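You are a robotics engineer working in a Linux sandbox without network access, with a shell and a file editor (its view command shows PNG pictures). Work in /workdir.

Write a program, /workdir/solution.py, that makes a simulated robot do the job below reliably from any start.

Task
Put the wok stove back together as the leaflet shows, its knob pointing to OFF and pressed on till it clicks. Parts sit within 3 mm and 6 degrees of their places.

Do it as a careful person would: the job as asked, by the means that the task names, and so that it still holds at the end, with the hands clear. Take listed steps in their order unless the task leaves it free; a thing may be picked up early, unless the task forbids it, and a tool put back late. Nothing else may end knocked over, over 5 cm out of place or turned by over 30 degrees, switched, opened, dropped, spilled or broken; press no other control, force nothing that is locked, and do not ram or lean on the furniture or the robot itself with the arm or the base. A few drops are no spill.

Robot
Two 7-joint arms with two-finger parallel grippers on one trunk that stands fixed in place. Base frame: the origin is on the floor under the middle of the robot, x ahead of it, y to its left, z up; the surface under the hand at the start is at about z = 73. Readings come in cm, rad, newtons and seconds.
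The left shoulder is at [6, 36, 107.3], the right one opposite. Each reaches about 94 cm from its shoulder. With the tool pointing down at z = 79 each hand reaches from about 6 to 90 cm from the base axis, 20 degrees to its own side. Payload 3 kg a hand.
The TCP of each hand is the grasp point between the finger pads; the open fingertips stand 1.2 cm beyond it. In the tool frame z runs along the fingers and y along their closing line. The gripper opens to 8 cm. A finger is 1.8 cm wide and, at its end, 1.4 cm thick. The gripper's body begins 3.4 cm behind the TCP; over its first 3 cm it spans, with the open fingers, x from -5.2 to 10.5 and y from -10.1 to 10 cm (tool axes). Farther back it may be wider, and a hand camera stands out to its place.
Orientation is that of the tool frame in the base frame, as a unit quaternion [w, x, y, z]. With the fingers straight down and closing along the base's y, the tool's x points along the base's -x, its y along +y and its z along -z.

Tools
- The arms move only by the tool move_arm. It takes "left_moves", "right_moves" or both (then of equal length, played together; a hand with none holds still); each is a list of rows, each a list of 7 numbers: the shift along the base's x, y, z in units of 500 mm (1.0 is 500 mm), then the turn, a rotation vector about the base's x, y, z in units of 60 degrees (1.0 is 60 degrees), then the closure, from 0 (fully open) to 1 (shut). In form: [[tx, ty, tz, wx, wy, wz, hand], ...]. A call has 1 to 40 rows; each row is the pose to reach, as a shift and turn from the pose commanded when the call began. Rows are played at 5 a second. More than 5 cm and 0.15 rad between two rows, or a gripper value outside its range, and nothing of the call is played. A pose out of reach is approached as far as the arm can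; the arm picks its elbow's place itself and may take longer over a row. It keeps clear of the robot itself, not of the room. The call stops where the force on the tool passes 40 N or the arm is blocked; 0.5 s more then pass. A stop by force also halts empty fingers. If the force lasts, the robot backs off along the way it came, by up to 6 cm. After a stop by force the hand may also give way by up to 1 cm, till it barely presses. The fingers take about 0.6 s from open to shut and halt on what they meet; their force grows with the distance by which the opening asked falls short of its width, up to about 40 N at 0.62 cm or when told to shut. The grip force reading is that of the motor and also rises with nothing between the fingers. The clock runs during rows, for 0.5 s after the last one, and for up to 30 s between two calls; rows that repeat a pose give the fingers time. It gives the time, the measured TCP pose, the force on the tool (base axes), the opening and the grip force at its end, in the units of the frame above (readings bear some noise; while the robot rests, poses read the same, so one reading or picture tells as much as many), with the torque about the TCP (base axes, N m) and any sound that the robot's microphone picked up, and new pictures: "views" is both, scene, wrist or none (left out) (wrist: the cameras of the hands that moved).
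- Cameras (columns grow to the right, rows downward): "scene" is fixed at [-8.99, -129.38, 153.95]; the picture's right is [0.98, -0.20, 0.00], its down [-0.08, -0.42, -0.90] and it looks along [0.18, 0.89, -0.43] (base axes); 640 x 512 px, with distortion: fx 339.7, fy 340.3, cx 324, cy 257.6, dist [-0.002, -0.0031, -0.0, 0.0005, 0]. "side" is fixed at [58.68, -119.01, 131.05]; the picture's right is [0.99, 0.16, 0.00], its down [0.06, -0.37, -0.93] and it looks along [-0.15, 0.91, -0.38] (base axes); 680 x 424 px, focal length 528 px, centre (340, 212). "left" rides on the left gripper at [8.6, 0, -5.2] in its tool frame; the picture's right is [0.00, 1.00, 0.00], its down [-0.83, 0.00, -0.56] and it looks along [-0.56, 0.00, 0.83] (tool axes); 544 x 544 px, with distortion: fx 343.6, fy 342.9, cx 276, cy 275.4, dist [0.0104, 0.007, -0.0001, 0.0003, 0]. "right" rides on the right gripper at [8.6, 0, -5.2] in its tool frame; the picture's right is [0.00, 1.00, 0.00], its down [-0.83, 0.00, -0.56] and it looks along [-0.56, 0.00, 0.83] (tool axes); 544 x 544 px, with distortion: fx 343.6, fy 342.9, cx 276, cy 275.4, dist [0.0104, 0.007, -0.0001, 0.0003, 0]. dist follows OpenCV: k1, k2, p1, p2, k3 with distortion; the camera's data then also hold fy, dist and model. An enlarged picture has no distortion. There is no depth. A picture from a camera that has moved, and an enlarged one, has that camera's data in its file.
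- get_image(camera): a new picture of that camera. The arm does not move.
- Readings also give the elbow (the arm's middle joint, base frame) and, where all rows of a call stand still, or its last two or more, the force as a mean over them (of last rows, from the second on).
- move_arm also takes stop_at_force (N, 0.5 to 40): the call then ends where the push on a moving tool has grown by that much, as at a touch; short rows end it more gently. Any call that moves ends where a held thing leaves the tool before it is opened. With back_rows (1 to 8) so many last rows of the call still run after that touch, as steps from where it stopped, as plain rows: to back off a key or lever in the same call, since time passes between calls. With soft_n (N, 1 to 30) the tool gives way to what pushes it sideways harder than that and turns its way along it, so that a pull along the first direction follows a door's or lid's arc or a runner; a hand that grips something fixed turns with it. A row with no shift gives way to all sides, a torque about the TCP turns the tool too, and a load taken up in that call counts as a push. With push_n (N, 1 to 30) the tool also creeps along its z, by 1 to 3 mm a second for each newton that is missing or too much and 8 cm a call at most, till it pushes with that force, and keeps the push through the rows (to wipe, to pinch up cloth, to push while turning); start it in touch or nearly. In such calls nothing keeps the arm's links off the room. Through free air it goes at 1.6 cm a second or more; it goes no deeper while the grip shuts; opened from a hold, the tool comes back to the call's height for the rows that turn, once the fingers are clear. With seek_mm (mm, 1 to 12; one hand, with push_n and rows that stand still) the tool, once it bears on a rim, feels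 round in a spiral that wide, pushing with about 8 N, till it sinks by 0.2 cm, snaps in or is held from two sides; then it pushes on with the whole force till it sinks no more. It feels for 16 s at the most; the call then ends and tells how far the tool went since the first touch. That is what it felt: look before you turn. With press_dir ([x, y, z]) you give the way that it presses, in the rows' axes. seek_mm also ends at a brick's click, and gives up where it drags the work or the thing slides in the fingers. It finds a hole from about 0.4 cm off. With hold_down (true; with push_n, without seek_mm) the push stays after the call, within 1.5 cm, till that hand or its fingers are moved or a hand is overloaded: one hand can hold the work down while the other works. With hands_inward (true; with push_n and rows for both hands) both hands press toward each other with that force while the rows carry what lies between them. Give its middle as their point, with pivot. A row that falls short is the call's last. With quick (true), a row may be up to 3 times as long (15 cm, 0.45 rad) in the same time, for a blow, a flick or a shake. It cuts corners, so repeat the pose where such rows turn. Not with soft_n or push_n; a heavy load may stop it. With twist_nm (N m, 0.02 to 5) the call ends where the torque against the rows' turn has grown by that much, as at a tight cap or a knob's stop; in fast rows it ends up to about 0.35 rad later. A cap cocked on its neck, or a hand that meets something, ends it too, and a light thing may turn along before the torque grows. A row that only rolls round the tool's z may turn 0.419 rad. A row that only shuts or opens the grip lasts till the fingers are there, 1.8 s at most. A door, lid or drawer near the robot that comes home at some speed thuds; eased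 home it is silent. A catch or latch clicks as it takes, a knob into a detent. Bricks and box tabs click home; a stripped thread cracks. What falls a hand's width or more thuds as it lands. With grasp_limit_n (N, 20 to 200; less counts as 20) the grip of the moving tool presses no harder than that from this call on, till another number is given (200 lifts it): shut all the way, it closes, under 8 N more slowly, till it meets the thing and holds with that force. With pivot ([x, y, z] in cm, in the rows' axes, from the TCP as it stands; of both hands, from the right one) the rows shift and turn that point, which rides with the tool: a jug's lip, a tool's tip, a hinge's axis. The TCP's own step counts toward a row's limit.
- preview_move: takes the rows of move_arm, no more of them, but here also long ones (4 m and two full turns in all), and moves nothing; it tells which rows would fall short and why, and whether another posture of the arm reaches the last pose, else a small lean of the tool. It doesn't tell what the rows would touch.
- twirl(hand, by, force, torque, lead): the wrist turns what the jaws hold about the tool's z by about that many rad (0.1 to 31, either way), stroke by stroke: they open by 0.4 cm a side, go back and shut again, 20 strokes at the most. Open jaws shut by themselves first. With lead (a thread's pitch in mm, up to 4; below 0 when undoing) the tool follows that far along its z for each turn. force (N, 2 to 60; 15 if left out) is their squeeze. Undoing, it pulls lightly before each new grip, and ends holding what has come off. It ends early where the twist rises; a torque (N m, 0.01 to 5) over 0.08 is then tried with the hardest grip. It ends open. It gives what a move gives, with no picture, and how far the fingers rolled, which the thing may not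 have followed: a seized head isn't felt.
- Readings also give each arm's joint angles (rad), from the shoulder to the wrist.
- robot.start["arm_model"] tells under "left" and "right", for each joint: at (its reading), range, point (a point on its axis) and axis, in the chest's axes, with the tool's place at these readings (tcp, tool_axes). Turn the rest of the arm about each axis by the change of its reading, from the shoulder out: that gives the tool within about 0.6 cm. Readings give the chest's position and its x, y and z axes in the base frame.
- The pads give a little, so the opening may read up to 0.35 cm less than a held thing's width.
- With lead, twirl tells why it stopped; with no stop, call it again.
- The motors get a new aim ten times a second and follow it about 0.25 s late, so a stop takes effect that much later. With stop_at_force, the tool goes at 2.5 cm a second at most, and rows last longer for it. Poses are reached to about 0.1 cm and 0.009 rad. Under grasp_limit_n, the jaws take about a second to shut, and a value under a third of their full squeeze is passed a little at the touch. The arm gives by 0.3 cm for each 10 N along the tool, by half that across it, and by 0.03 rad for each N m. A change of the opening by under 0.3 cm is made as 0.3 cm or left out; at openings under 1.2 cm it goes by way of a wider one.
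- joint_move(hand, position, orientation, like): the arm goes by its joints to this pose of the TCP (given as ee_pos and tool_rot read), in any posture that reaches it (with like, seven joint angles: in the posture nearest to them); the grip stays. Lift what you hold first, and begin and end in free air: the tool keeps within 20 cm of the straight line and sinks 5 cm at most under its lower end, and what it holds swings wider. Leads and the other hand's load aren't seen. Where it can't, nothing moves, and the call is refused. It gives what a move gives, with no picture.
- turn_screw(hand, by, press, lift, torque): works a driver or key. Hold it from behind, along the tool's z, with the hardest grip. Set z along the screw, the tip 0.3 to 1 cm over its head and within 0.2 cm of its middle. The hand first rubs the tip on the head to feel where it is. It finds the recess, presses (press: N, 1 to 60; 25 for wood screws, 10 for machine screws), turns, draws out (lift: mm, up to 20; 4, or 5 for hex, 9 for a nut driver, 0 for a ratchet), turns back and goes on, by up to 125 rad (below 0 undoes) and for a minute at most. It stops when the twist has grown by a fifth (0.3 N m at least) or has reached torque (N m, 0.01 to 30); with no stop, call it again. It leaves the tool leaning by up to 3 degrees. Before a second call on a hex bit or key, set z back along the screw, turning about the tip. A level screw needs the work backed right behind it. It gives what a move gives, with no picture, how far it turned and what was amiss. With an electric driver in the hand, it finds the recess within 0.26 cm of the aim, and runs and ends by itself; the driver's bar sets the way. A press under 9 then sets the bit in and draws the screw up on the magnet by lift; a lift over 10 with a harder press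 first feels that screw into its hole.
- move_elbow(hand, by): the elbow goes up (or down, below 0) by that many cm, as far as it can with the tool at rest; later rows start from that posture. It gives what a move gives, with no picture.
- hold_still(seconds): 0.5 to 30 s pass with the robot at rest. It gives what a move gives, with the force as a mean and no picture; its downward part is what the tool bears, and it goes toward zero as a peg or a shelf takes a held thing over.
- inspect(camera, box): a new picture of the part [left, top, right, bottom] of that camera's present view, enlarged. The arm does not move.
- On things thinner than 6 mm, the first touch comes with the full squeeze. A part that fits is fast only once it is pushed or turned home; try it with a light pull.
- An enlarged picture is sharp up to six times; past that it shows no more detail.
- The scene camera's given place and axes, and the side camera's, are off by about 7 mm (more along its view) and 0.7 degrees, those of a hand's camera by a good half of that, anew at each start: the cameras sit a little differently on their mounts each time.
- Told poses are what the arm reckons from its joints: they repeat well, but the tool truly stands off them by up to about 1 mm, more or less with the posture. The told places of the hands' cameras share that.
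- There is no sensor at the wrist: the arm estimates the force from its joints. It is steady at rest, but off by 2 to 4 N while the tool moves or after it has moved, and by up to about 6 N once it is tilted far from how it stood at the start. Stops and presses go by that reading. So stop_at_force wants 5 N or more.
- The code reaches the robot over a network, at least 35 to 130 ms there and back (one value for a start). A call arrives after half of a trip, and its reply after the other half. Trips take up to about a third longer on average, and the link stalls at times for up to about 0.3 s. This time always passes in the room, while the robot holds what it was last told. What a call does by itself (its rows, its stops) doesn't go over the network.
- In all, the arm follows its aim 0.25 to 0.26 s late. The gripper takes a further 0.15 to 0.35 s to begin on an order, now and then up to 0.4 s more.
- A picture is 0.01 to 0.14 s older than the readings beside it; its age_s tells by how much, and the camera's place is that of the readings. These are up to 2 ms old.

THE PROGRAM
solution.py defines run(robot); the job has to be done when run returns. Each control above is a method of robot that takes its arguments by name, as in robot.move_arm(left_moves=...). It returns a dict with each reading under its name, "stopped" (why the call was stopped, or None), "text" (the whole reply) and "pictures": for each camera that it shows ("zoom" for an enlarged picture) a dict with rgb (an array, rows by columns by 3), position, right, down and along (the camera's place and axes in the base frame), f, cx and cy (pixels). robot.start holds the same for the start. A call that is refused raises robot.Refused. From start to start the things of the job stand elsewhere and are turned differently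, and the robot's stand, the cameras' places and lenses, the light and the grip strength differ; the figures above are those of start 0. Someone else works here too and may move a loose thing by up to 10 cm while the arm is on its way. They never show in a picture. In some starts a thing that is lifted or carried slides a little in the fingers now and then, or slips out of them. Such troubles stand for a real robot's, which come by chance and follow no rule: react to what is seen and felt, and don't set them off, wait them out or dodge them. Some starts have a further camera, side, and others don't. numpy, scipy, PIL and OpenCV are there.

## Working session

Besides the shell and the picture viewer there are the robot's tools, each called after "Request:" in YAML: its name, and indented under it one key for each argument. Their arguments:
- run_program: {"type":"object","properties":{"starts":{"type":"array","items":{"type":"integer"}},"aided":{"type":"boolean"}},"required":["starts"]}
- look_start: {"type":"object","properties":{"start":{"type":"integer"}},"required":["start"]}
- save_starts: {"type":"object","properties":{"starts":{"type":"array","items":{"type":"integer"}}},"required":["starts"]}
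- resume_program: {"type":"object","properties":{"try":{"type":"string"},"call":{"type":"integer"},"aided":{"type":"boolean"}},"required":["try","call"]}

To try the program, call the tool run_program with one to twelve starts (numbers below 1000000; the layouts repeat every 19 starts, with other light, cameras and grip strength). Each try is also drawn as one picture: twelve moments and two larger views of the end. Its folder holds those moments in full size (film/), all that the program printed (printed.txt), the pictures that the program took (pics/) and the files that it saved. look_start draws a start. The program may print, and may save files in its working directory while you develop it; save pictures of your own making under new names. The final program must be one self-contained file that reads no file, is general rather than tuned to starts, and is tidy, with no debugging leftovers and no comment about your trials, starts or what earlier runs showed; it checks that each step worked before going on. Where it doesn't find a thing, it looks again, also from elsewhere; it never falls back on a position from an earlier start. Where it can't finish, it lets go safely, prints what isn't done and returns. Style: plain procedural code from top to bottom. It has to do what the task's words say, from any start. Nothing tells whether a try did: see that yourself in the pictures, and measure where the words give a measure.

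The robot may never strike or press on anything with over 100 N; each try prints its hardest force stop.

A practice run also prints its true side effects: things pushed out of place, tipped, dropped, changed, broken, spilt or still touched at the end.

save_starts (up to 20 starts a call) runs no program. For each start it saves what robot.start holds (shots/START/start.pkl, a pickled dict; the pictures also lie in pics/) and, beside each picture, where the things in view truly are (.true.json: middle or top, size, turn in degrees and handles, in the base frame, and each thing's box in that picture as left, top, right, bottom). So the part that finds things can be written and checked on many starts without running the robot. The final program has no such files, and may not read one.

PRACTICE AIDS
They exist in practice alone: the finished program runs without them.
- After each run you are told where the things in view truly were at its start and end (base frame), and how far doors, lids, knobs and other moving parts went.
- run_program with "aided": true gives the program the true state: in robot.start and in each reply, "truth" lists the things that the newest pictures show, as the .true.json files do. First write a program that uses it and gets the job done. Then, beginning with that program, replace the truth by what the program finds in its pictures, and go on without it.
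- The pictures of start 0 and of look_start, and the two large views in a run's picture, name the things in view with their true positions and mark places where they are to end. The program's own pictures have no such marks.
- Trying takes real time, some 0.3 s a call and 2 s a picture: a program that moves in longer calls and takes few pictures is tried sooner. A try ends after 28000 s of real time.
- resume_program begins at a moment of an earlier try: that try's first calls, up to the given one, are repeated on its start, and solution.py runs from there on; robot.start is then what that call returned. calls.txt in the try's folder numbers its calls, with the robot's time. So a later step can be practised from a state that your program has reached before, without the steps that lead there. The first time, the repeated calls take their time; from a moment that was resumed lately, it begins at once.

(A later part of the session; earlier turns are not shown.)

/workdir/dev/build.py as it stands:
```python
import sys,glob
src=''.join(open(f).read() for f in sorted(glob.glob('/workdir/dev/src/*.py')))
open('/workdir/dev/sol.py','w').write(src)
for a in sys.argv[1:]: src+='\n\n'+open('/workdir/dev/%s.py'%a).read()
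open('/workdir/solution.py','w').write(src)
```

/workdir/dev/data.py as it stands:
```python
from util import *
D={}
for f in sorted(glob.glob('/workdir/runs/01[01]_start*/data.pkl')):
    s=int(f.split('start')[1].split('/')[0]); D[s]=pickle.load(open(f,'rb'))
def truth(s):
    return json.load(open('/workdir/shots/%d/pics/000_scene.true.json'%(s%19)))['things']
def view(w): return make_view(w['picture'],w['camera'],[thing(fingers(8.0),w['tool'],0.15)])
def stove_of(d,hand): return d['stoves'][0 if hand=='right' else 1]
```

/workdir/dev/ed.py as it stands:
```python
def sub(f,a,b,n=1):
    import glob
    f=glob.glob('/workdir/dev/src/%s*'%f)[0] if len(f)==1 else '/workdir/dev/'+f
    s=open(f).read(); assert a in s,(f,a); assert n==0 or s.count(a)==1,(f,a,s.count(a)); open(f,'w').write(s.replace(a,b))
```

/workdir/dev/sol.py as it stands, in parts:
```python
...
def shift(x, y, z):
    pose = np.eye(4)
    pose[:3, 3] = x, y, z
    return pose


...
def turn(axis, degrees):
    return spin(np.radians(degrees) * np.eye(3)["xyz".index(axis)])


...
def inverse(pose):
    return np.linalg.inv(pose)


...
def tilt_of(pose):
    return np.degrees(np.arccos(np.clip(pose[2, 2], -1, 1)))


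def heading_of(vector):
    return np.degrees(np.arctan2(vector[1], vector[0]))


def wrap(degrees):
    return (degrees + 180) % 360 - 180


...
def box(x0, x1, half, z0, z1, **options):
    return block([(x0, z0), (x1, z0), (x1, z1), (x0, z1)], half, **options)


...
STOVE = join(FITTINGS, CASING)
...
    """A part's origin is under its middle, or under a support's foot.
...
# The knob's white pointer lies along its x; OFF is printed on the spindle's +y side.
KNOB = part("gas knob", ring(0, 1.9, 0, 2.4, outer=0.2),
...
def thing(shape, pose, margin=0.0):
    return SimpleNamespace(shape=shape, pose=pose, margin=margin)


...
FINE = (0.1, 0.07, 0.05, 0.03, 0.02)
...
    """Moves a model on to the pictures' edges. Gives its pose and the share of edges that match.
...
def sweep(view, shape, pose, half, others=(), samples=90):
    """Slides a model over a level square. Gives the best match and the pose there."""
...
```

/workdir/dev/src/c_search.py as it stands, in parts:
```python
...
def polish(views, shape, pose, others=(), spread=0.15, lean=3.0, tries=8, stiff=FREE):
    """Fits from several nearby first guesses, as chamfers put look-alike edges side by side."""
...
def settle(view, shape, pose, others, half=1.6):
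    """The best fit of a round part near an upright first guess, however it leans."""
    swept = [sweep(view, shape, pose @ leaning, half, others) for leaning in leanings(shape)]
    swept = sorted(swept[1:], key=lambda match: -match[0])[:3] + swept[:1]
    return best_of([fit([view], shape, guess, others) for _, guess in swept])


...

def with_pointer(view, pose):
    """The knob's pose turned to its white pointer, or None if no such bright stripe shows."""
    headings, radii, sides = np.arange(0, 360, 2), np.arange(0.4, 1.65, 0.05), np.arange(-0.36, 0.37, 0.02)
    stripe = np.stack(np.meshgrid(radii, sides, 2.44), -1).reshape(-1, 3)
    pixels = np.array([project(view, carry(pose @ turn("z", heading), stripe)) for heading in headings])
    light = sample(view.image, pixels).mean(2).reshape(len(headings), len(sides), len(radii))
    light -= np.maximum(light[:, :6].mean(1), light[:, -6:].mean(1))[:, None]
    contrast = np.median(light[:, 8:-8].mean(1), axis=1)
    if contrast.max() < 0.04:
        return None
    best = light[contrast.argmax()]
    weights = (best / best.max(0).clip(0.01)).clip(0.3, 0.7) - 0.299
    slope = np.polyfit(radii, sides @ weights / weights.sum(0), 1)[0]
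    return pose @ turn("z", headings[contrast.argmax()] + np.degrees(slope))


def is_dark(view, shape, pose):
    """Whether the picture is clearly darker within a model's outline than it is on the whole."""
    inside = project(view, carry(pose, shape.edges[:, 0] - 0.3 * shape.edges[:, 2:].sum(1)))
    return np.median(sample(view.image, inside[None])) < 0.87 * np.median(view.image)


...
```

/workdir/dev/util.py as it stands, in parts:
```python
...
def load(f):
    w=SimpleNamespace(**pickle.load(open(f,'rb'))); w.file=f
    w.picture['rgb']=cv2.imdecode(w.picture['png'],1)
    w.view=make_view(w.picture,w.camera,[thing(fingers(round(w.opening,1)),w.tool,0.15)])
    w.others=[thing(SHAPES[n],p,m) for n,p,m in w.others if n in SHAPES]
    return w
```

View /tmp/a.png

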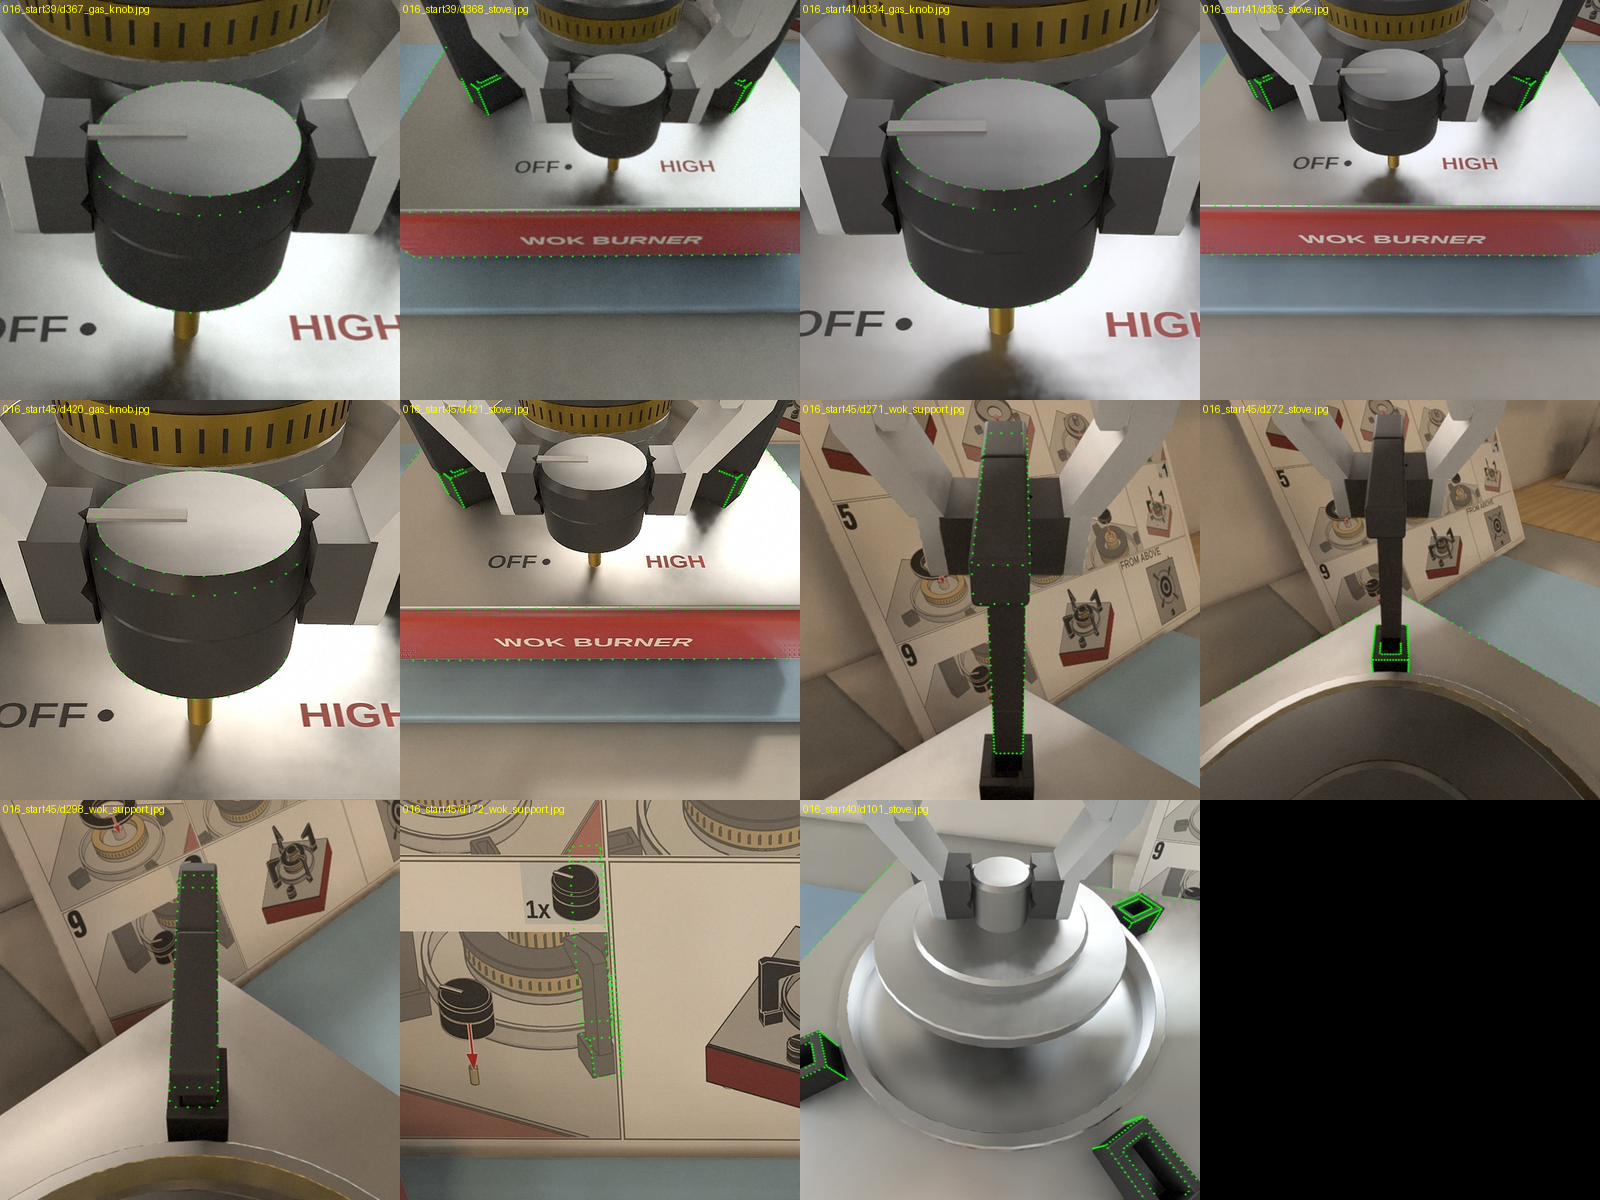

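```bash
cd /workdir/dev; python3 - <<'E'
from ed import sub
s=open('src/c_search.py').read()
a=s.index('def with_pointer'); b=s.index('def is_dark')
s=s[:a]+'''def with_pointer(view, pose):
    """The knob's pose turned to its white pointer, or None if that doesn't show."""
    swept = [sweep(view, POINTER, pose @ turn("z", degrees), 0.04) for degrees in range(0, 360, 3)]
    guess = max(swept, key=lambda match: match[0])[1]
    found, score = fit([view], POINTER, guess, reaches=FINE[1:], stiff=(30, 30, 3e4, 3e4, 3e4, 0))
    print(round(max(m for m,_ in swept),2),round(score,2),end=' ')
    return pose @ turn("z", heading_of((inverse(pose) @ found)[:3, 0])) if score > 0.45 else None


'''+s[b:]
open('src/c_search.py','w').write(s)
sub('a','''KNOB = part(''','''POINTER = box(0.2, 1.9, 0.175, 2.4, 2.45, spacing=0.05)
KNOB = part(''')
E
cd ..; python3 dev/build.py debug; cd dev; cat > t11.py <<'E'
from data import *
for f in sorted(glob.glob('/workdir/runs/01[56]*/v[234]*knob*.pkl')):
    w=load(f); P=with_pointer(w.view,w.pose); print(f[-30:],w.score,w.held,None if P is None else round(heading_of(P[:3,0]),1),round(heading_of(w.pose[:3,0]),1))
for s,d in D.items():
    for w in d['views']:
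        if w['kind']!='gas knob': continue
        v=view(w); S=stove_of(d,w['hand']); c=np.array(w['truth']['centre']); others=[thing(STOVE,S)]
        P,sc=polish([v],KNOB.shape,settle(v,KNOB.shape,shift(c[0],c[1],c[2]-1.2),others)[0],others)
        P=with_pointer(v,P); print(s,round(sc,2),P is not None and (round(tilt_of(P)),round(wrap(heading_of(P[:3,0])-w['truth']['yaw']-180),1)))
E
OMP_NUM_THREADS=1 python3 t11.py
```

```text
0.9 0.68 s/015_start0/v317_gas_knob.pkl 0.93 False -87.4 -86.8
0.88 0.72 s/015_start0/v320_gas_knob.pkl 0.89 False -87.4 -87.8
0.89 0.69 s/015_start0/v326_gas_knob.pkl 0.94 False -87.4 -86.5
0.85 0.67 s/015_start0/v329_gas_knob.pkl 0.87 False -87.2 -86.5
0.88 0.77 s/015_start0/v337_gas_knob.pkl 0.86 True 88.0 89.4
0.9 0.6 s/015_start0/v346_gas_knob.pkl 0.85 False 89.2 90.1
0.76 0.52 s/015_start0/v350_gas_knob.pkl 0.51 False 32.3 -1.1
0.61 0.44 s/015_start0/v351_gas_knob.pkl 0.54 False None 0.4
0.03 0.1 s/015_start0/v352_gas_knob.pkl 0.15 False None 1.5
0.92 0.76 s/015_start0/v359_gas_knob.pkl 0.79 False -88.6 6.5
0.21 0.5 s/015_start0/v360_gas_knob.pkl 0.5 False -112.0 0.5
0.52 0.29 s/015_start0/v364_gas_knob.pkl 0.52 False None 6.8
0.55 0.38 s/015_start0/v365_gas_knob.pkl 0.41 False None 0.9
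0.47 0.42 s/015_start0/v366_gas_knob.pkl 0.45 False None 1.3
0.29 0.28 s/015_start0/v367_gas_knob.pkl 0.29 False None 1.1
0.24 0.42 s/015_start0/v372_gas_knob.pkl 0.35 False None 1.1
0.22 0.17 s/015_start0/v373_gas_knob.pkl 0.26 False None 4.1
0.04 0.06 s/015_start0/v381_gas_knob.pkl 0.28 False None 1.8
-0.02 0.3 s/015_start0/v388_gas_knob.pkl 0.47 False None 2.1
0.03 0.19 s/015_start0/v392_gas_knob.pkl 0.35 False None -5.1
0.55 0.44 s/015_start0/v393_gas_knob.pkl 0.31 False None 13.5
0.91 0.8 /016_start39/v357_gas_knob.pkl 0.84 False -164.9 -165.0
0.9 0.75 /016_start39/v360_gas_knob.pkl 0.81 False -164.7 -165.0
0.51 0.52 /016_start39/v367_gas_knob.pkl 0.77 True 94.2 90.1
0.85 0.56 /016_start39/v387_gas_knob.pkl 0.84 False 92.7 90.8
0.95 0.92 /016_start40/v366_gas_knob.pkl 0.82 False -122.7 -122.7
0.93 0.75 /016_start40/v369_gas_knob.pkl 0.91 False -123.0 -122.7
0.96 0.87 /016_start40/v377_gas_knob.pkl 0.95 True 89.3 89.4
0.93 0.88 /016_start40/v393_gas_knob.pkl 0.94 False 89.9 89.9
0.91 0.75 /016_start41/v324_gas_knob.pkl 0.89 False -175.2 -175.4
0.9 0.71 /016_start41/v327_gas_knob.pkl 0.83 False -175.5 -175.4
0.67 0.57 /016_start41/v334_gas_knob.pkl 0.79 True 92.2 90.6
0.87 0.66 /016_start41/v354_gas_knob.pkl 0.89 False 90.1 90.1
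0.92 0.68 /016_start44/v384_gas_knob.pkl 0.86 False -122.0 -121.6
0.92 0.72 /016_start44/v387_gas_knob.pkl 0.86 False -120.8 -121.6
0.9 0.73 /016_start44/v395_gas_knob.pkl 0.85 True 90.8 91.0
0.89 0.78 /016_start44/v419_gas_knob.pkl 0.8 False 90.4 90.3
0.92 0.72 /016_start45/v409_gas_knob.pkl 0.9 False -156.6 -156.8
0.9 0.68 /016_start45/v412_gas_knob.pkl 0.87 False -156.2 -156.4
0.68 0.83 /016_start45/v420_gas_knob.pkl 0.81 True 89.8 90.3
0.89 0.73 /016_start45/v439_gas_knob.pkl 0.9 False 90.4 90.3
0.92 0.93 19 0.75 (0, np.float64(-0.2))
0.92 0.91 20 0.9 (0, np.float64(-0.1))
0.93 0.68 21 0.91 (0, np.float64(0.6))
0.92 0.93 22 0.91 (0, np.float64(0.1))
0.93 0.96 23 0.95 (0, np.float64(0.4))
0.91 0.81 24 0.95 (0, np.float64(-0.5))
0.91 0.83 25 0.86 (21, np.float64(0.3))
0.92 0.52 26 0.91 (0, np.float64(-1.0))
0.9 0.9 27 0.87 (0, np.float64(0.1))
0.93 0.84 28 0.92 (0, np.float64(0.2))
0.88 0.51 29 0.85 (26, np.float64(-1.4))
0.92 0.94 30 0.79 (0, np.float64(-0.0))
0.92 0.88 31 0.78 (0, np.float64(-0.3))
0.91 0.87 32 0.93 (0, np.float64(0.1))
0.93 0.86 33 0.74 (0, np.float64(-0.7))
0.92 0.9 34 0.86 (1, np.float64(-0.0))
0.91 0.85 35 0.95 (0, np.float64(0.4))
0.92 0.88 36 0.7 (0, np.float64(0.5))
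0.92 0.85 37 0.92 (0, np.float64(-0.5))
```

```bash
cd /workdir; wc -l dev/src/*.py; cat dev/src/a_*.py dev/src/b_*.py
```

```text
  245 dev/src/a_geometry.py
  157 dev/src/b_vision.py
  104 dev/src/c_search.py
  147 dev/src/d_arms.py
  184 dev/src/e_find.py
   70 dev/src/f_plan.py
  178 dev/src/g_work.py
 1085 total
"""Puts the wok stove back together in the leaflet's order.

Lengths are in cm and poses are 4 x 4 matrices in the base frame. Each thing has a model of
solids and edges. The edges are fitted to the hand cameras' pictures to tell where the thing
is; the solids tell what hides it and what a hand would run into.
"""
from functools import lru_cache
from types import SimpleNamespace

import cv2
import numpy as np
from scipy.optimize import least_squares
from scipy.spatial.transform import Rotation

HANDS = ("left", "right")
UP = np.array([0.0, 0.0, 1.0])


# ---------------------------------------------------------------- poses

def shift(x, y, z):
    pose = np.eye(4)
    pose[:3, 3] = x, y, z
    return pose


def spin(vector):
    pose = np.eye(4)
    pose[:3, :3] = cv2.Rodrigues(np.asarray(vector, float))[0]
    return pose


def turn(axis, degrees):
    return spin(np.radians(degrees) * np.eye(3)["xyz".index(axis)])


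def spin_at(point, vector):
    return shift(*point) @ spin(vector) @ shift(*-np.asarray(point))


def rotation_of(pose):
    return Rotation.from_matrix(pose[:3, :3]).as_rotvec()


def inverse(pose):
    return np.linalg.inv(pose)


def carry(pose, points):
    return np.asarray(points) @ pose[:3, :3].T + pose[:3, 3]


def unit(vectors):
    return vectors / (np.linalg.norm(vectors, axis=-1, keepdims=True) + 1e-12)


def dot(a, b):
    return (a * b).sum(-1)


def tilt_of(pose):
    return np.degrees(np.arccos(np.clip(pose[2, 2], -1, 1)))


def heading_of(vector):
    return np.degrees(np.arctan2(vector[1], vector[0]))


def wrap(degrees):
    return (degrees + 180) % 360 - 180


# ---------------------------------------------------------------- models

def outline_normals(corners):
    """Outward normal of each side of an anticlockwise polygon; side k begins at corner k."""
    sides = np.roll(corners, -1, 0) - corners
    return unit(sides[:, ::-1] * [1, -1])


def ring(r0, r1, z0, z1, inner=0.0, outer=0.0, foot=0.0):
    """A ring or disc about z, with chamfers inside and outside its top and round its foot.

    An edge sample holds its point, its direction and the normals of its two faces.
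    """
    corners = [(r0, z0), (r1 - foot, z0), (r1, z0 + foot), (r1, z1 - outer),
               (r1 - outer, z1), (r0 + inner, z1), (r0, z1 - inner)]
    corners = np.array(list(dict.fromkeys(corners)), float)
    normals = outline_normals(corners)
    edges = []
    for (r, z), a, b in zip(corners, np.roll(normals, 1, 0), normals):
        if r > 0:
            angle = np.linspace(0, 2 * np.pi, int(20 + 9 * r), endpoint=False)
            out = np.stack([np.cos(angle), np.sin(angle), 0 * angle], 1)
            edges.append(np.stack([r * out + z * UP, np.cross(UP, out),
                                   a[0] * out + a[1] * UP, b[0] * out + b[1] * UP], 1))
    edges = np.concatenate(edges)
    low, high = z0 + foot, z1 - max(inner, outer)
    rings = [(r0, r1 - foot, z0, high), (r0, r1, low, high), (r0 + inner, r1 - outer, low, z1)]
    return SimpleNamespace(edges=edges, rounding=np.zeros(len(edges)),
                           rings=list(dict.fromkeys(rings)), blocks=[])


def block(corners, half, pose=np.eye(4), spacing=0.25, rounding=0.0):
    """A convex anticlockwise outline in x and z, reaching `half` to either side in y."""
    corners = np.array(corners, float)
    points = np.insert(corners, 1, 0, axis=1)
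    normals = np.insert(outline_normals(corners), 1, 0, axis=1)
    side = np.array([0.0, 1.0, 0.0])
    lines = []
    for k, point in enumerate(points):
        following = points[(k + 1) % len(points)]
        lines.append((point - half * side, point + half * side, normals[k - 1], normals[k]))
        lines += [(point + half * s, following + half * s, normals[k], s) for s in (side, -side)]
    edges = []
    for a, b, first, second in lines:
        count = max(2, int(np.linalg.norm(b - a) / spacing))
        edges += [(a + (b - a) * (k + 0.5) / count, unit(b - a), first, second) for k in range(count)]
    edges = np.array(edges) @ pose[:3, :3].T
    edges[:, 0] += pose[:3, 3]
    faces = np.vstack([normals, side, -side]) @ pose[:3, :3].T
    offsets = np.append(dot(normals, points), [half, half]) + faces @ pose[:3, 3]
    return SimpleNamespace(edges=edges, rounding=np.full(len(edges), rounding),
                           rings=[], blocks=[(faces, offsets)])


def box(x0, x1, half, z0, z1, **options):
    return block([(x0, z0), (x1, z0), (x1, z1), (x0, z1)], half, **options)


def depth_outside(shape, points):
    """About how far each point lies outside the shape (below 0: inside)."""
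    radius, z = np.hypot(points[:, 0], points[:, 1]), points[:, 2]
    gaps = [np.maximum.reduce([r0 - radius if r0 else z0 - z, radius - r1, z0 - z, z - z1])
            for r0, r1, z0, z1 in shape.rings]
    gaps += [(points @ faces.T - offsets).max(1) for faces, offsets in shape.blocks]
    return np.min(gaps, 0)


def join(*pieces):
    """One shape of several, without the edges that lie buried in another piece."""
    edges, rounding = [], []
    for piece in pieces:
        beside = [piece.edges[:, 0] + 0.04 * piece.edges[:, k] - 0.04 * piece.edges[:, 5 - k] for k in (2, 3)]
        free = np.ones(len(piece.edges), bool)
        for other in pieces:
            if other is not piece:
                free &= (depth_outside(other, beside[0]) > 0) & (depth_outside(other, beside[1]) > 0)
        edges.append(piece.edges[free])
        rounding.append(piece.rounding[free])
    return SimpleNamespace(edges=np.concatenate(edges), rounding=np.concatenate(rounding),
                           rings=[r for piece in pieces for r in piece.rings],
                           blocks=[b for piece in pieces for b in piece.blocks])


def socket_at(pose):
    """Four walls round a slot for a support's foot."""
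    options = dict(rounding=0.04, spacing=0.14)
    ends = [box(x - 0.2, x + 0.2, 0.95, 0, 1.8, pose=pose, **options) for x in (-1.15, 1.15)]
    sides = [box(-0.95, 0.95, 0.2, 0, 1.8, pose=pose @ shift(0, y, 0), **options) for y in (-0.75, 0.75)]
    return join(*ends, *sides)


def spindle_at(pose):
    """A pin's edges, with a square core as its solid."""
    pin = ring(0, 0.3, 0, 1.4, outer=0.1)
    return SimpleNamespace(edges=carry_edges(pose, pin.edges), rounding=pin.rounding, rings=[],
                           blocks=box(-0.135, 0.135, 0.135, 0, 1.37, pose=pose).blocks)


def carry_edges(pose, edges):
    edges = edges @ pose[:3, :3].T
    edges[:, 0] += pose[:3, 3]
    return edges


@lru_cache(maxsize=None)
def fingers(opening):
    pieces = []
    for degrees in (90, -90):
        pose = turn("z", degrees) @ shift(opening / 2, 0, 0)
        pieces += [box(0, 1.45, 0.9, -0.7, 1.2, pose=pose, spacing=0.3),
                   block([(1.5, -2.3), (2.7, -2.3), (1.45, -0.55), (0.7, -0.7)], 1.0, pose, spacing=0.4),
                   box(1.0, 2.7, 1.05, -3.5, -2.3, pose=pose, spacing=0.5)]
    return join(*pieces)


# The stove's origin is on its top plate under the burner's middle; its knob is towards -x.
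SOCKETS = [turn("z", degrees) @ shift(10.2, 0, 0) for degrees in (-45, 45, -135, 135)]
SPINDLE = shift(-13.0, 0, 0)
COLLAR = ring(2.04, 3.0, 0, 1.6, inner=0.17, outer=0.07)
FITTINGS = join(COLLAR, spindle_at(SPINDLE), *[socket_at(pose) for pose in SOCKETS])
CASING = box(-15.7, 12.1, 12.9, -6.0, -0.02, spacing=0.7, rounding=0.2)
STOVE = join(FITTINGS, CASING)
STOVE_HEIGHT = 7.0
BOARD_HEIGHT = 1.2
BOARD = box(-17, 17, 40, -BOARD_HEIGHT, 0, spacing=0.8, rounding=0.3)
TABLE = box(-100, 100, 100, -5, 0, spacing=200)
HOLDER = box(-1.45, 1.45, 1.05, 0, 1.8, spacing=0.5)

# The hand without its fingers, in the tool frame: body, box at its back, camera, wrist.
PALM = join(block([(-3.1, -11), (3.1, -11), (2.1, -3.4), (-2.1, -3.4)], 10.2, spacing=0.7),
            box(-5.2, -3.0, 1.75, -8.2, -4.4, spacing=0.7),
            block([(7.5, -6.3), (9.1, -8.3), (11.1, -6.9), (9.7, -4.8)], 1.6, spacing=0.5),
            ring(0, 4.5, -25, -11))

# Room to keep out of, beyond the board's far edge, where the leaflet leans.
BEHIND_BOARD = block([(17, -BOARD_HEIGHT), (47, -BOARD_HEIGHT), (47, 40)], 70, spacing=200)


def part(name, shape, seats, entry, width, tips, wall=0.0, slack=0.8, grips=None, standing=None, tight=False):
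    """A part's origin is under its middle, or under a support's foot.

    seats: where it belongs on the stove; entry: how far above a seat it meets what guides it
    width: what the fingers close on; wall: how far off its middle that is
    tips: heights for the fingertips, best first; slack: how far the fingers open to let go
    grips: the hand's turns on it, if it matters which way it points in its seat
    standing: what shows of it while it stands in a holder
    """
    return SimpleNamespace(**locals())


PAN = part("drip pan", join(ring(3.1, 7.7, 0, 0.35, inner=0.12), ring(7.7, 8.2, 0, 1.7, outer=0.05, foot=0.35)),
           [shift(0, 0, 0)], entry=1.6, width=0.56, tips=(0.6, 0.85), wall=7.92)
BASE = part("burner base", join(ring(0, 1.95, 0, 1.5, foot=0.2), ring(0, 5.2, 1.5, 2.3, outer=0.05),
                                ring(0, 3.53, 2.3, 2.88, outer=0.15), ring(0, 1.1, 2.88, 4.7, outer=0.15)),
            [shift(0, 0, 0.1)], entry=1.5, width=2.2, tips=(3.1, 3.4))
FLAME_RING = part("flame ring", ring(3.6, 5.2, 0, 1.4, inner=0.09, outer=0.06),
                  [shift(0, 0, 2.4)], entry=0.6, width=1.7, tips=(0.72,), wall=4.34, slack=0.6)
RING_CAP = part("ring cap", join(ring(3.1, 3.5, 0, 0.7, foot=0.06), ring(3.1, 5.4, 0.7, 1.4, outer=0.06)),
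                [shift(0, 0, 3.1)], entry=0.7, width=2.42, tips=(0.4, 0.7), wall=4.19, slack=0.34)
CROWN = part("burner crown", ring(1.15, 2.05, 0, 2.6, inner=0.125, outer=0.06, foot=0.06),
             [shift(0, 0, 2.98)], entry=1.82, width=4.1, tips=(1.68,))
CENTRE_CAP = part("centre cap", join(ring(0, 1.08, 0, 0.7, foot=0.15), ring(0, 2.35, 0.7, 1.6, outer=0.2)),
                  [shift(0, 0, 4.88)], entry=0.7, width=4.7, tips=(0.4, 0.75), tight=True)
POST_AND_ARM = (block([(-0.9, 1.87), (1.6, 1.87), (1.6, 9.0), (0.65, 9.2), (-0.9, 8.6)], 0.5, rounding=0.06),
                block([(-4.0, 6.7), (-0.9, 6.3), (-0.9, 8.6), (-4.0, 7.4)], 0.5, rounding=0.06))
SUPPORT = part("wok support", join(box(-0.9, 0.9, 0.5, 0, 1.87, spacing=0.14, rounding=0.06), *POST_AND_ARM),
               SOCKETS, entry=1.8, width=1.0, tips=(5.8, 6.5, 7.2), slack=1.0, grips=(0, 180),
               standing=join(*POST_AND_ARM))
# The knob's white pointer lies along its x; OFF is printed on the spindle's +y side.
POINTER = box(0.2, 1.9, 0.175, 2.4, 2.45, spacing=0.05)
KNOB = part("gas knob", ring(0, 1.9, 0, 2.4, outer=0.2),
            [SPINDLE @ shift(0, 0, 0.1) @ turn("z", 90)], entry=1.3, width=3.8, tips=(0.7, 1.2), grips=range(0, 360, 10), tight=True)
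LEAFLET_ORDER = (PAN, BASE, FLAME_RING, RING_CAP, CROWN, CENTRE_CAP, SUPPORT, KNOB)


# ---------------------------------------------------------------- pictures

def thing(shape, pose, margin=0.0):
    return SimpleNamespace(shape=shape, pose=pose, margin=margin)


def told_camera(picture):
    pose = shift(*picture["position"])
    axes = np.transpose([picture["right"], picture["down"], picture["along"]])
    pose[:3, :3] = Rotation.from_matrix(axes).as_matrix()
    return pose


def make_view(picture, camera, in_front):
    """A picture made ready for finding edges; `in_front` lists what may hide them."""
    image = cv2.GaussianBlur(np.sqrt(picture["rgb"].astype(np.float32) / 255 + 0.01), (0, 0), 0.9)
    dx, dy = (cv2.Sobel(image, cv2.CV_32F, *order, scale=1 / 8) for order in ((1, 0), (0, 1)))
    xx, yy, xy = dot(dx, dx), dot(dy, dy), dot(dx, dy)
    grain = max(float(np.sqrt(np.percentile(xx + yy, 35))), 0.0012)
    xx, yy, xy = (cv2.GaussianBlur(a, (0, 0), 1.3) for a in (xx, yy, xy))
    slant = np.dstack([xx - yy, 2 * xy]) / (xx + yy + (2.5 * grain + 0.008) ** 2)[..., None]
    return SimpleNamespace(rgb=picture["rgb"], image=image, slant=slant, grain=grain, camera=camera,
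                           to_camera=inverse(camera), f=picture["f"], in_front=in_front,
                           centre=np.array([picture["cx"], picture["cy"]]) - 0.5)


def project(view, points):
    local = carry(view.to_camera, points)
    return view.centre + view.f * local[..., :2] / np.maximum(local[..., 2:], 1e-3)


def in_picture(view, pixels, border=4):
    return ((pixels > border) & (pixels < np.array(view.image.shape[1::-1]) - border)).all(-1)


def sample(image, pixels):
    pixels = pixels.astype(np.float32)
    return cv2.remap(image, pixels[..., 0], pixels[..., 1], cv2.INTER_LINEAR)


def hidden_by(other, points, eye):
    """Which lines of sight from the points to the eye pass through the other thing."""
    to_local = inverse(other.pose)
    start = carry(to_local, points)
    ray = carry(to_local, eye) - start + 1e-9
    grow = other.margin - 0.02
    hidden = np.zeros(len(points), bool)
    closest = -dot(start[:, :2], ray[:, :2]) / dot(ray[:, :2], ray[:, :2])
    for r0, r1, z0, z1 in other.shape.rings:
        ends = np.sort((np.array([[z0 - grow], [z1 + grow]]) - start[:, 2]) / ray[:, 2], 0).clip(0, 1)
        along = np.vstack([ends, closest.clip(*ends)])
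        radius = np.hypot(start[:, 0] + along * ray[:, 0], start[:, 1] + along * ray[:, 1])
        hidden |= (ends[1] > ends[0]) & (radius[2] < r1 + grow) & (radius.max(0) > r0 - grow)
    for faces, offsets in other.shape.blocks:
        rate = ray @ faces.T
        along = (offsets + grow - start @ faces.T) / rate
        hidden |= np.where(rate < 0, along, 0).max(1) < np.where(rate > 0, along, 1).min(1)
    return hidden


def visible_edges(view, shape, pose, others):
    """Points and directions of the edges in sight, and the directions across them."""
    edges = carry_edges(pose, shape.edges)
    eye = view.camera[:3, 3]
    facing = dot(edges[:, 2:], unit(eye - edges[:, :1])) > 0.03
    end_on = abs(dot(edges[:, 1], unit(eye - edges[:, 0]))) > 0.95
    keep = np.flatnonzero(facing.any(1) & ~end_on & in_picture(view, project(view, edges[:, 0])))
    for other in [thing(shape, pose), *view.in_front, *others]:
        keep = keep[~hidden_by(other, edges[keep, 0], eye)]
    points, along, first, second = edges[keep].transpose(1, 0, 2)
    across = unit(np.cross(along, eye - points))
    corner = (first + second) / (1 + dot(first, second))[:, None]
    outline = across * np.sign(dot(across, corner))[:, None]
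    surface = np.where(facing[keep].all(1)[:, None], unit(corner), outline)
    return points + shape.rounding[keep, None] * (surface - corner), along, across


def edge_offsets(view, points, along, across, reach):
    """How far across each model edge the picture's edge lies, and how clear it is (0 to 1)."""
    pixel = carry(view.to_camera, points)[:, 2] / view.f
    at = project(view, points)
    step = project(view, points + pixel[:, None] * across) - at
    slide = unit(project(view, points + pixel[:, None] * along) - at)
    width = np.maximum(reach / pixel, 1.0)[:, None]
    steps = np.arange(-int(2.2 * width.max()) - 3, int(2.2 * width.max()) + 4)
    line = at[:, None] + steps[:, None] * step[:, None]
    profile = sum(sample(view.image, line + a * slide[:, None]) for a in (-2, 0, 2)) / 3
    slope = np.linalg.norm(profile[:, 2:] - profile[:, :-2], axis=2) / 2
    before, here, after, steps = slope[:, :-2], slope[:, 1:-1], slope[:, 2:], steps[2:-2]
    peak = (here >= before) & (here > after) & in_picture(view, line[:, 2:-2], 3)
    strength = np.maximum(here - 1.3 * view.grain, 0) * peak
    best = (np.sqrt(strength) * np.exp(-0.5 * (steps / width) ** 2)).argmax(1)
    before, here, after, strength = (a[np.arange(len(best)), best] for a in (before, here, after, strength))
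    fraction = 0.5 * (before - after) / np.minimum(before - 2 * here + after, -1e-6)
    return (steps[best] + fraction.clip(-1, 1)) * pixel, np.minimum(strength / (2 * view.grain + 0.006), 1), pixel


COARSE = (0.3, 0.2, 0.14, 0.1, 0.07, 0.05, 0.03)
FINE = (0.1, 0.07, 0.05, 0.03, 0.02)
FREE = (0, 0, 0, 0, 0, 0)
LEVEL = (0, 0, 300, 3e4, 3e4, 0)


def fit(views, shape, pose, others=(), reaches=COARSE, stiff=FREE):
    """Moves a model on to the pictures' edges. Gives its pose and the share of edges that match.

    `stiff` weighs against shifts along, then turns about, the base's x, y and z.
    """
    first = pose
    for k, reach in enumerate(reaches):
        if k % 2 == 0:
            local = [[a @ pose[:3, :3] for a in (points - pose[:3, 3], along)]
                     for points, along, _ in (visible_edges(view, shape, pose, others) for view in views)]
        found = []
        for view, (points, along) in zip(views, local):
            if len(points):
                points, along = carry(pose, points), along @ pose[:3, :3].T
                across = unit(np.cross(along, view.camera[:3, 3] - points))
                found.append((points, across, *edge_offsets(view, points, along, across, reach)))
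        if sum(len(f[0]) for f in found) < 25:
            return pose, 0.0
        points, across, offsets, clear, pixel = (np.concatenate(a) for a in zip(*found))
        middle = points.mean(0)
        slopes = np.hstack([across, np.cross(points - middle, across)])
        so_far = pose @ inverse(first)
        moved = np.append(middle - carry(inverse(so_far), middle), rotation_of(so_far))
        damping = np.array([0.05, 0.05, 0.05, 0.4, 0.4, 0.4])
        change = np.zeros(6)
        for spread in (1.5, 0.8, 0.5, 0.5):
            weight = clear / (1 + ((offsets - slopes @ change) / (spread * np.maximum(reach, pixel))) ** 2) ** 2
            weighted = slopes.T * weight
            change = np.linalg.solve(weighted @ slopes + np.diag(damping + stiff), weighted @ offsets - stiff * moved)
        pose = shift(*change[:3]) @ spin_at(middle, change[3:]) @ pose
    misfit = (offsets - slopes @ change) / np.hypot(0.015, 0.7 * pixel)
    return pose, float(np.mean(clear * np.exp(-0.5 * misfit ** 2)))


def sweep(view, shape, pose, half, others=(), samples=90):
    """Slides a model over a level square. Gives the best match and the pose there."""
    points, along, _ = visible_edges(view, shape, pose, others)
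    if len(points) < 30:
        return 0.0, pose
    chosen = np.linspace(0, len(points) - 1, min(samples, len(points))).astype(int)
    points, along = points[chosen], along[chosen]
    line = unit(project(view, points + 0.01 * along) - project(view, points))
    slant = np.stack([line[:, 1] ** 2 - line[:, 0] ** 2, -2 * line[:, 0] * line[:, 1]], 1).astype(np.float32)
    count = int(np.ceil(half * view.f / np.linalg.norm(pose[:3, 3] - view.camera[:3, 3]) / 2.5))
    steps = np.linspace(-half, half, 2 * min(count, 20) + 1)
    grid = np.stack(np.meshgrid(steps, steps, 0), -1).reshape(-1, 3)
    x, y, z = (np.float32(a)[:, None] + np.float32(b) for a, b in
               zip(view.to_camera[:3, :3] @ grid.T, carry(view.to_camera, points).T))
    found = cv2.remap(view.slant, x / z * view.f + np.float32(view.centre[0]),
                      y / z * view.f + np.float32(view.centre[1]), cv2.INTER_LINEAR)
    match = found.reshape(len(grid), -1) @ slant.ravel() / len(points)
    return float(match.max()), shift(*grid[match.argmax()]) @ pose
```

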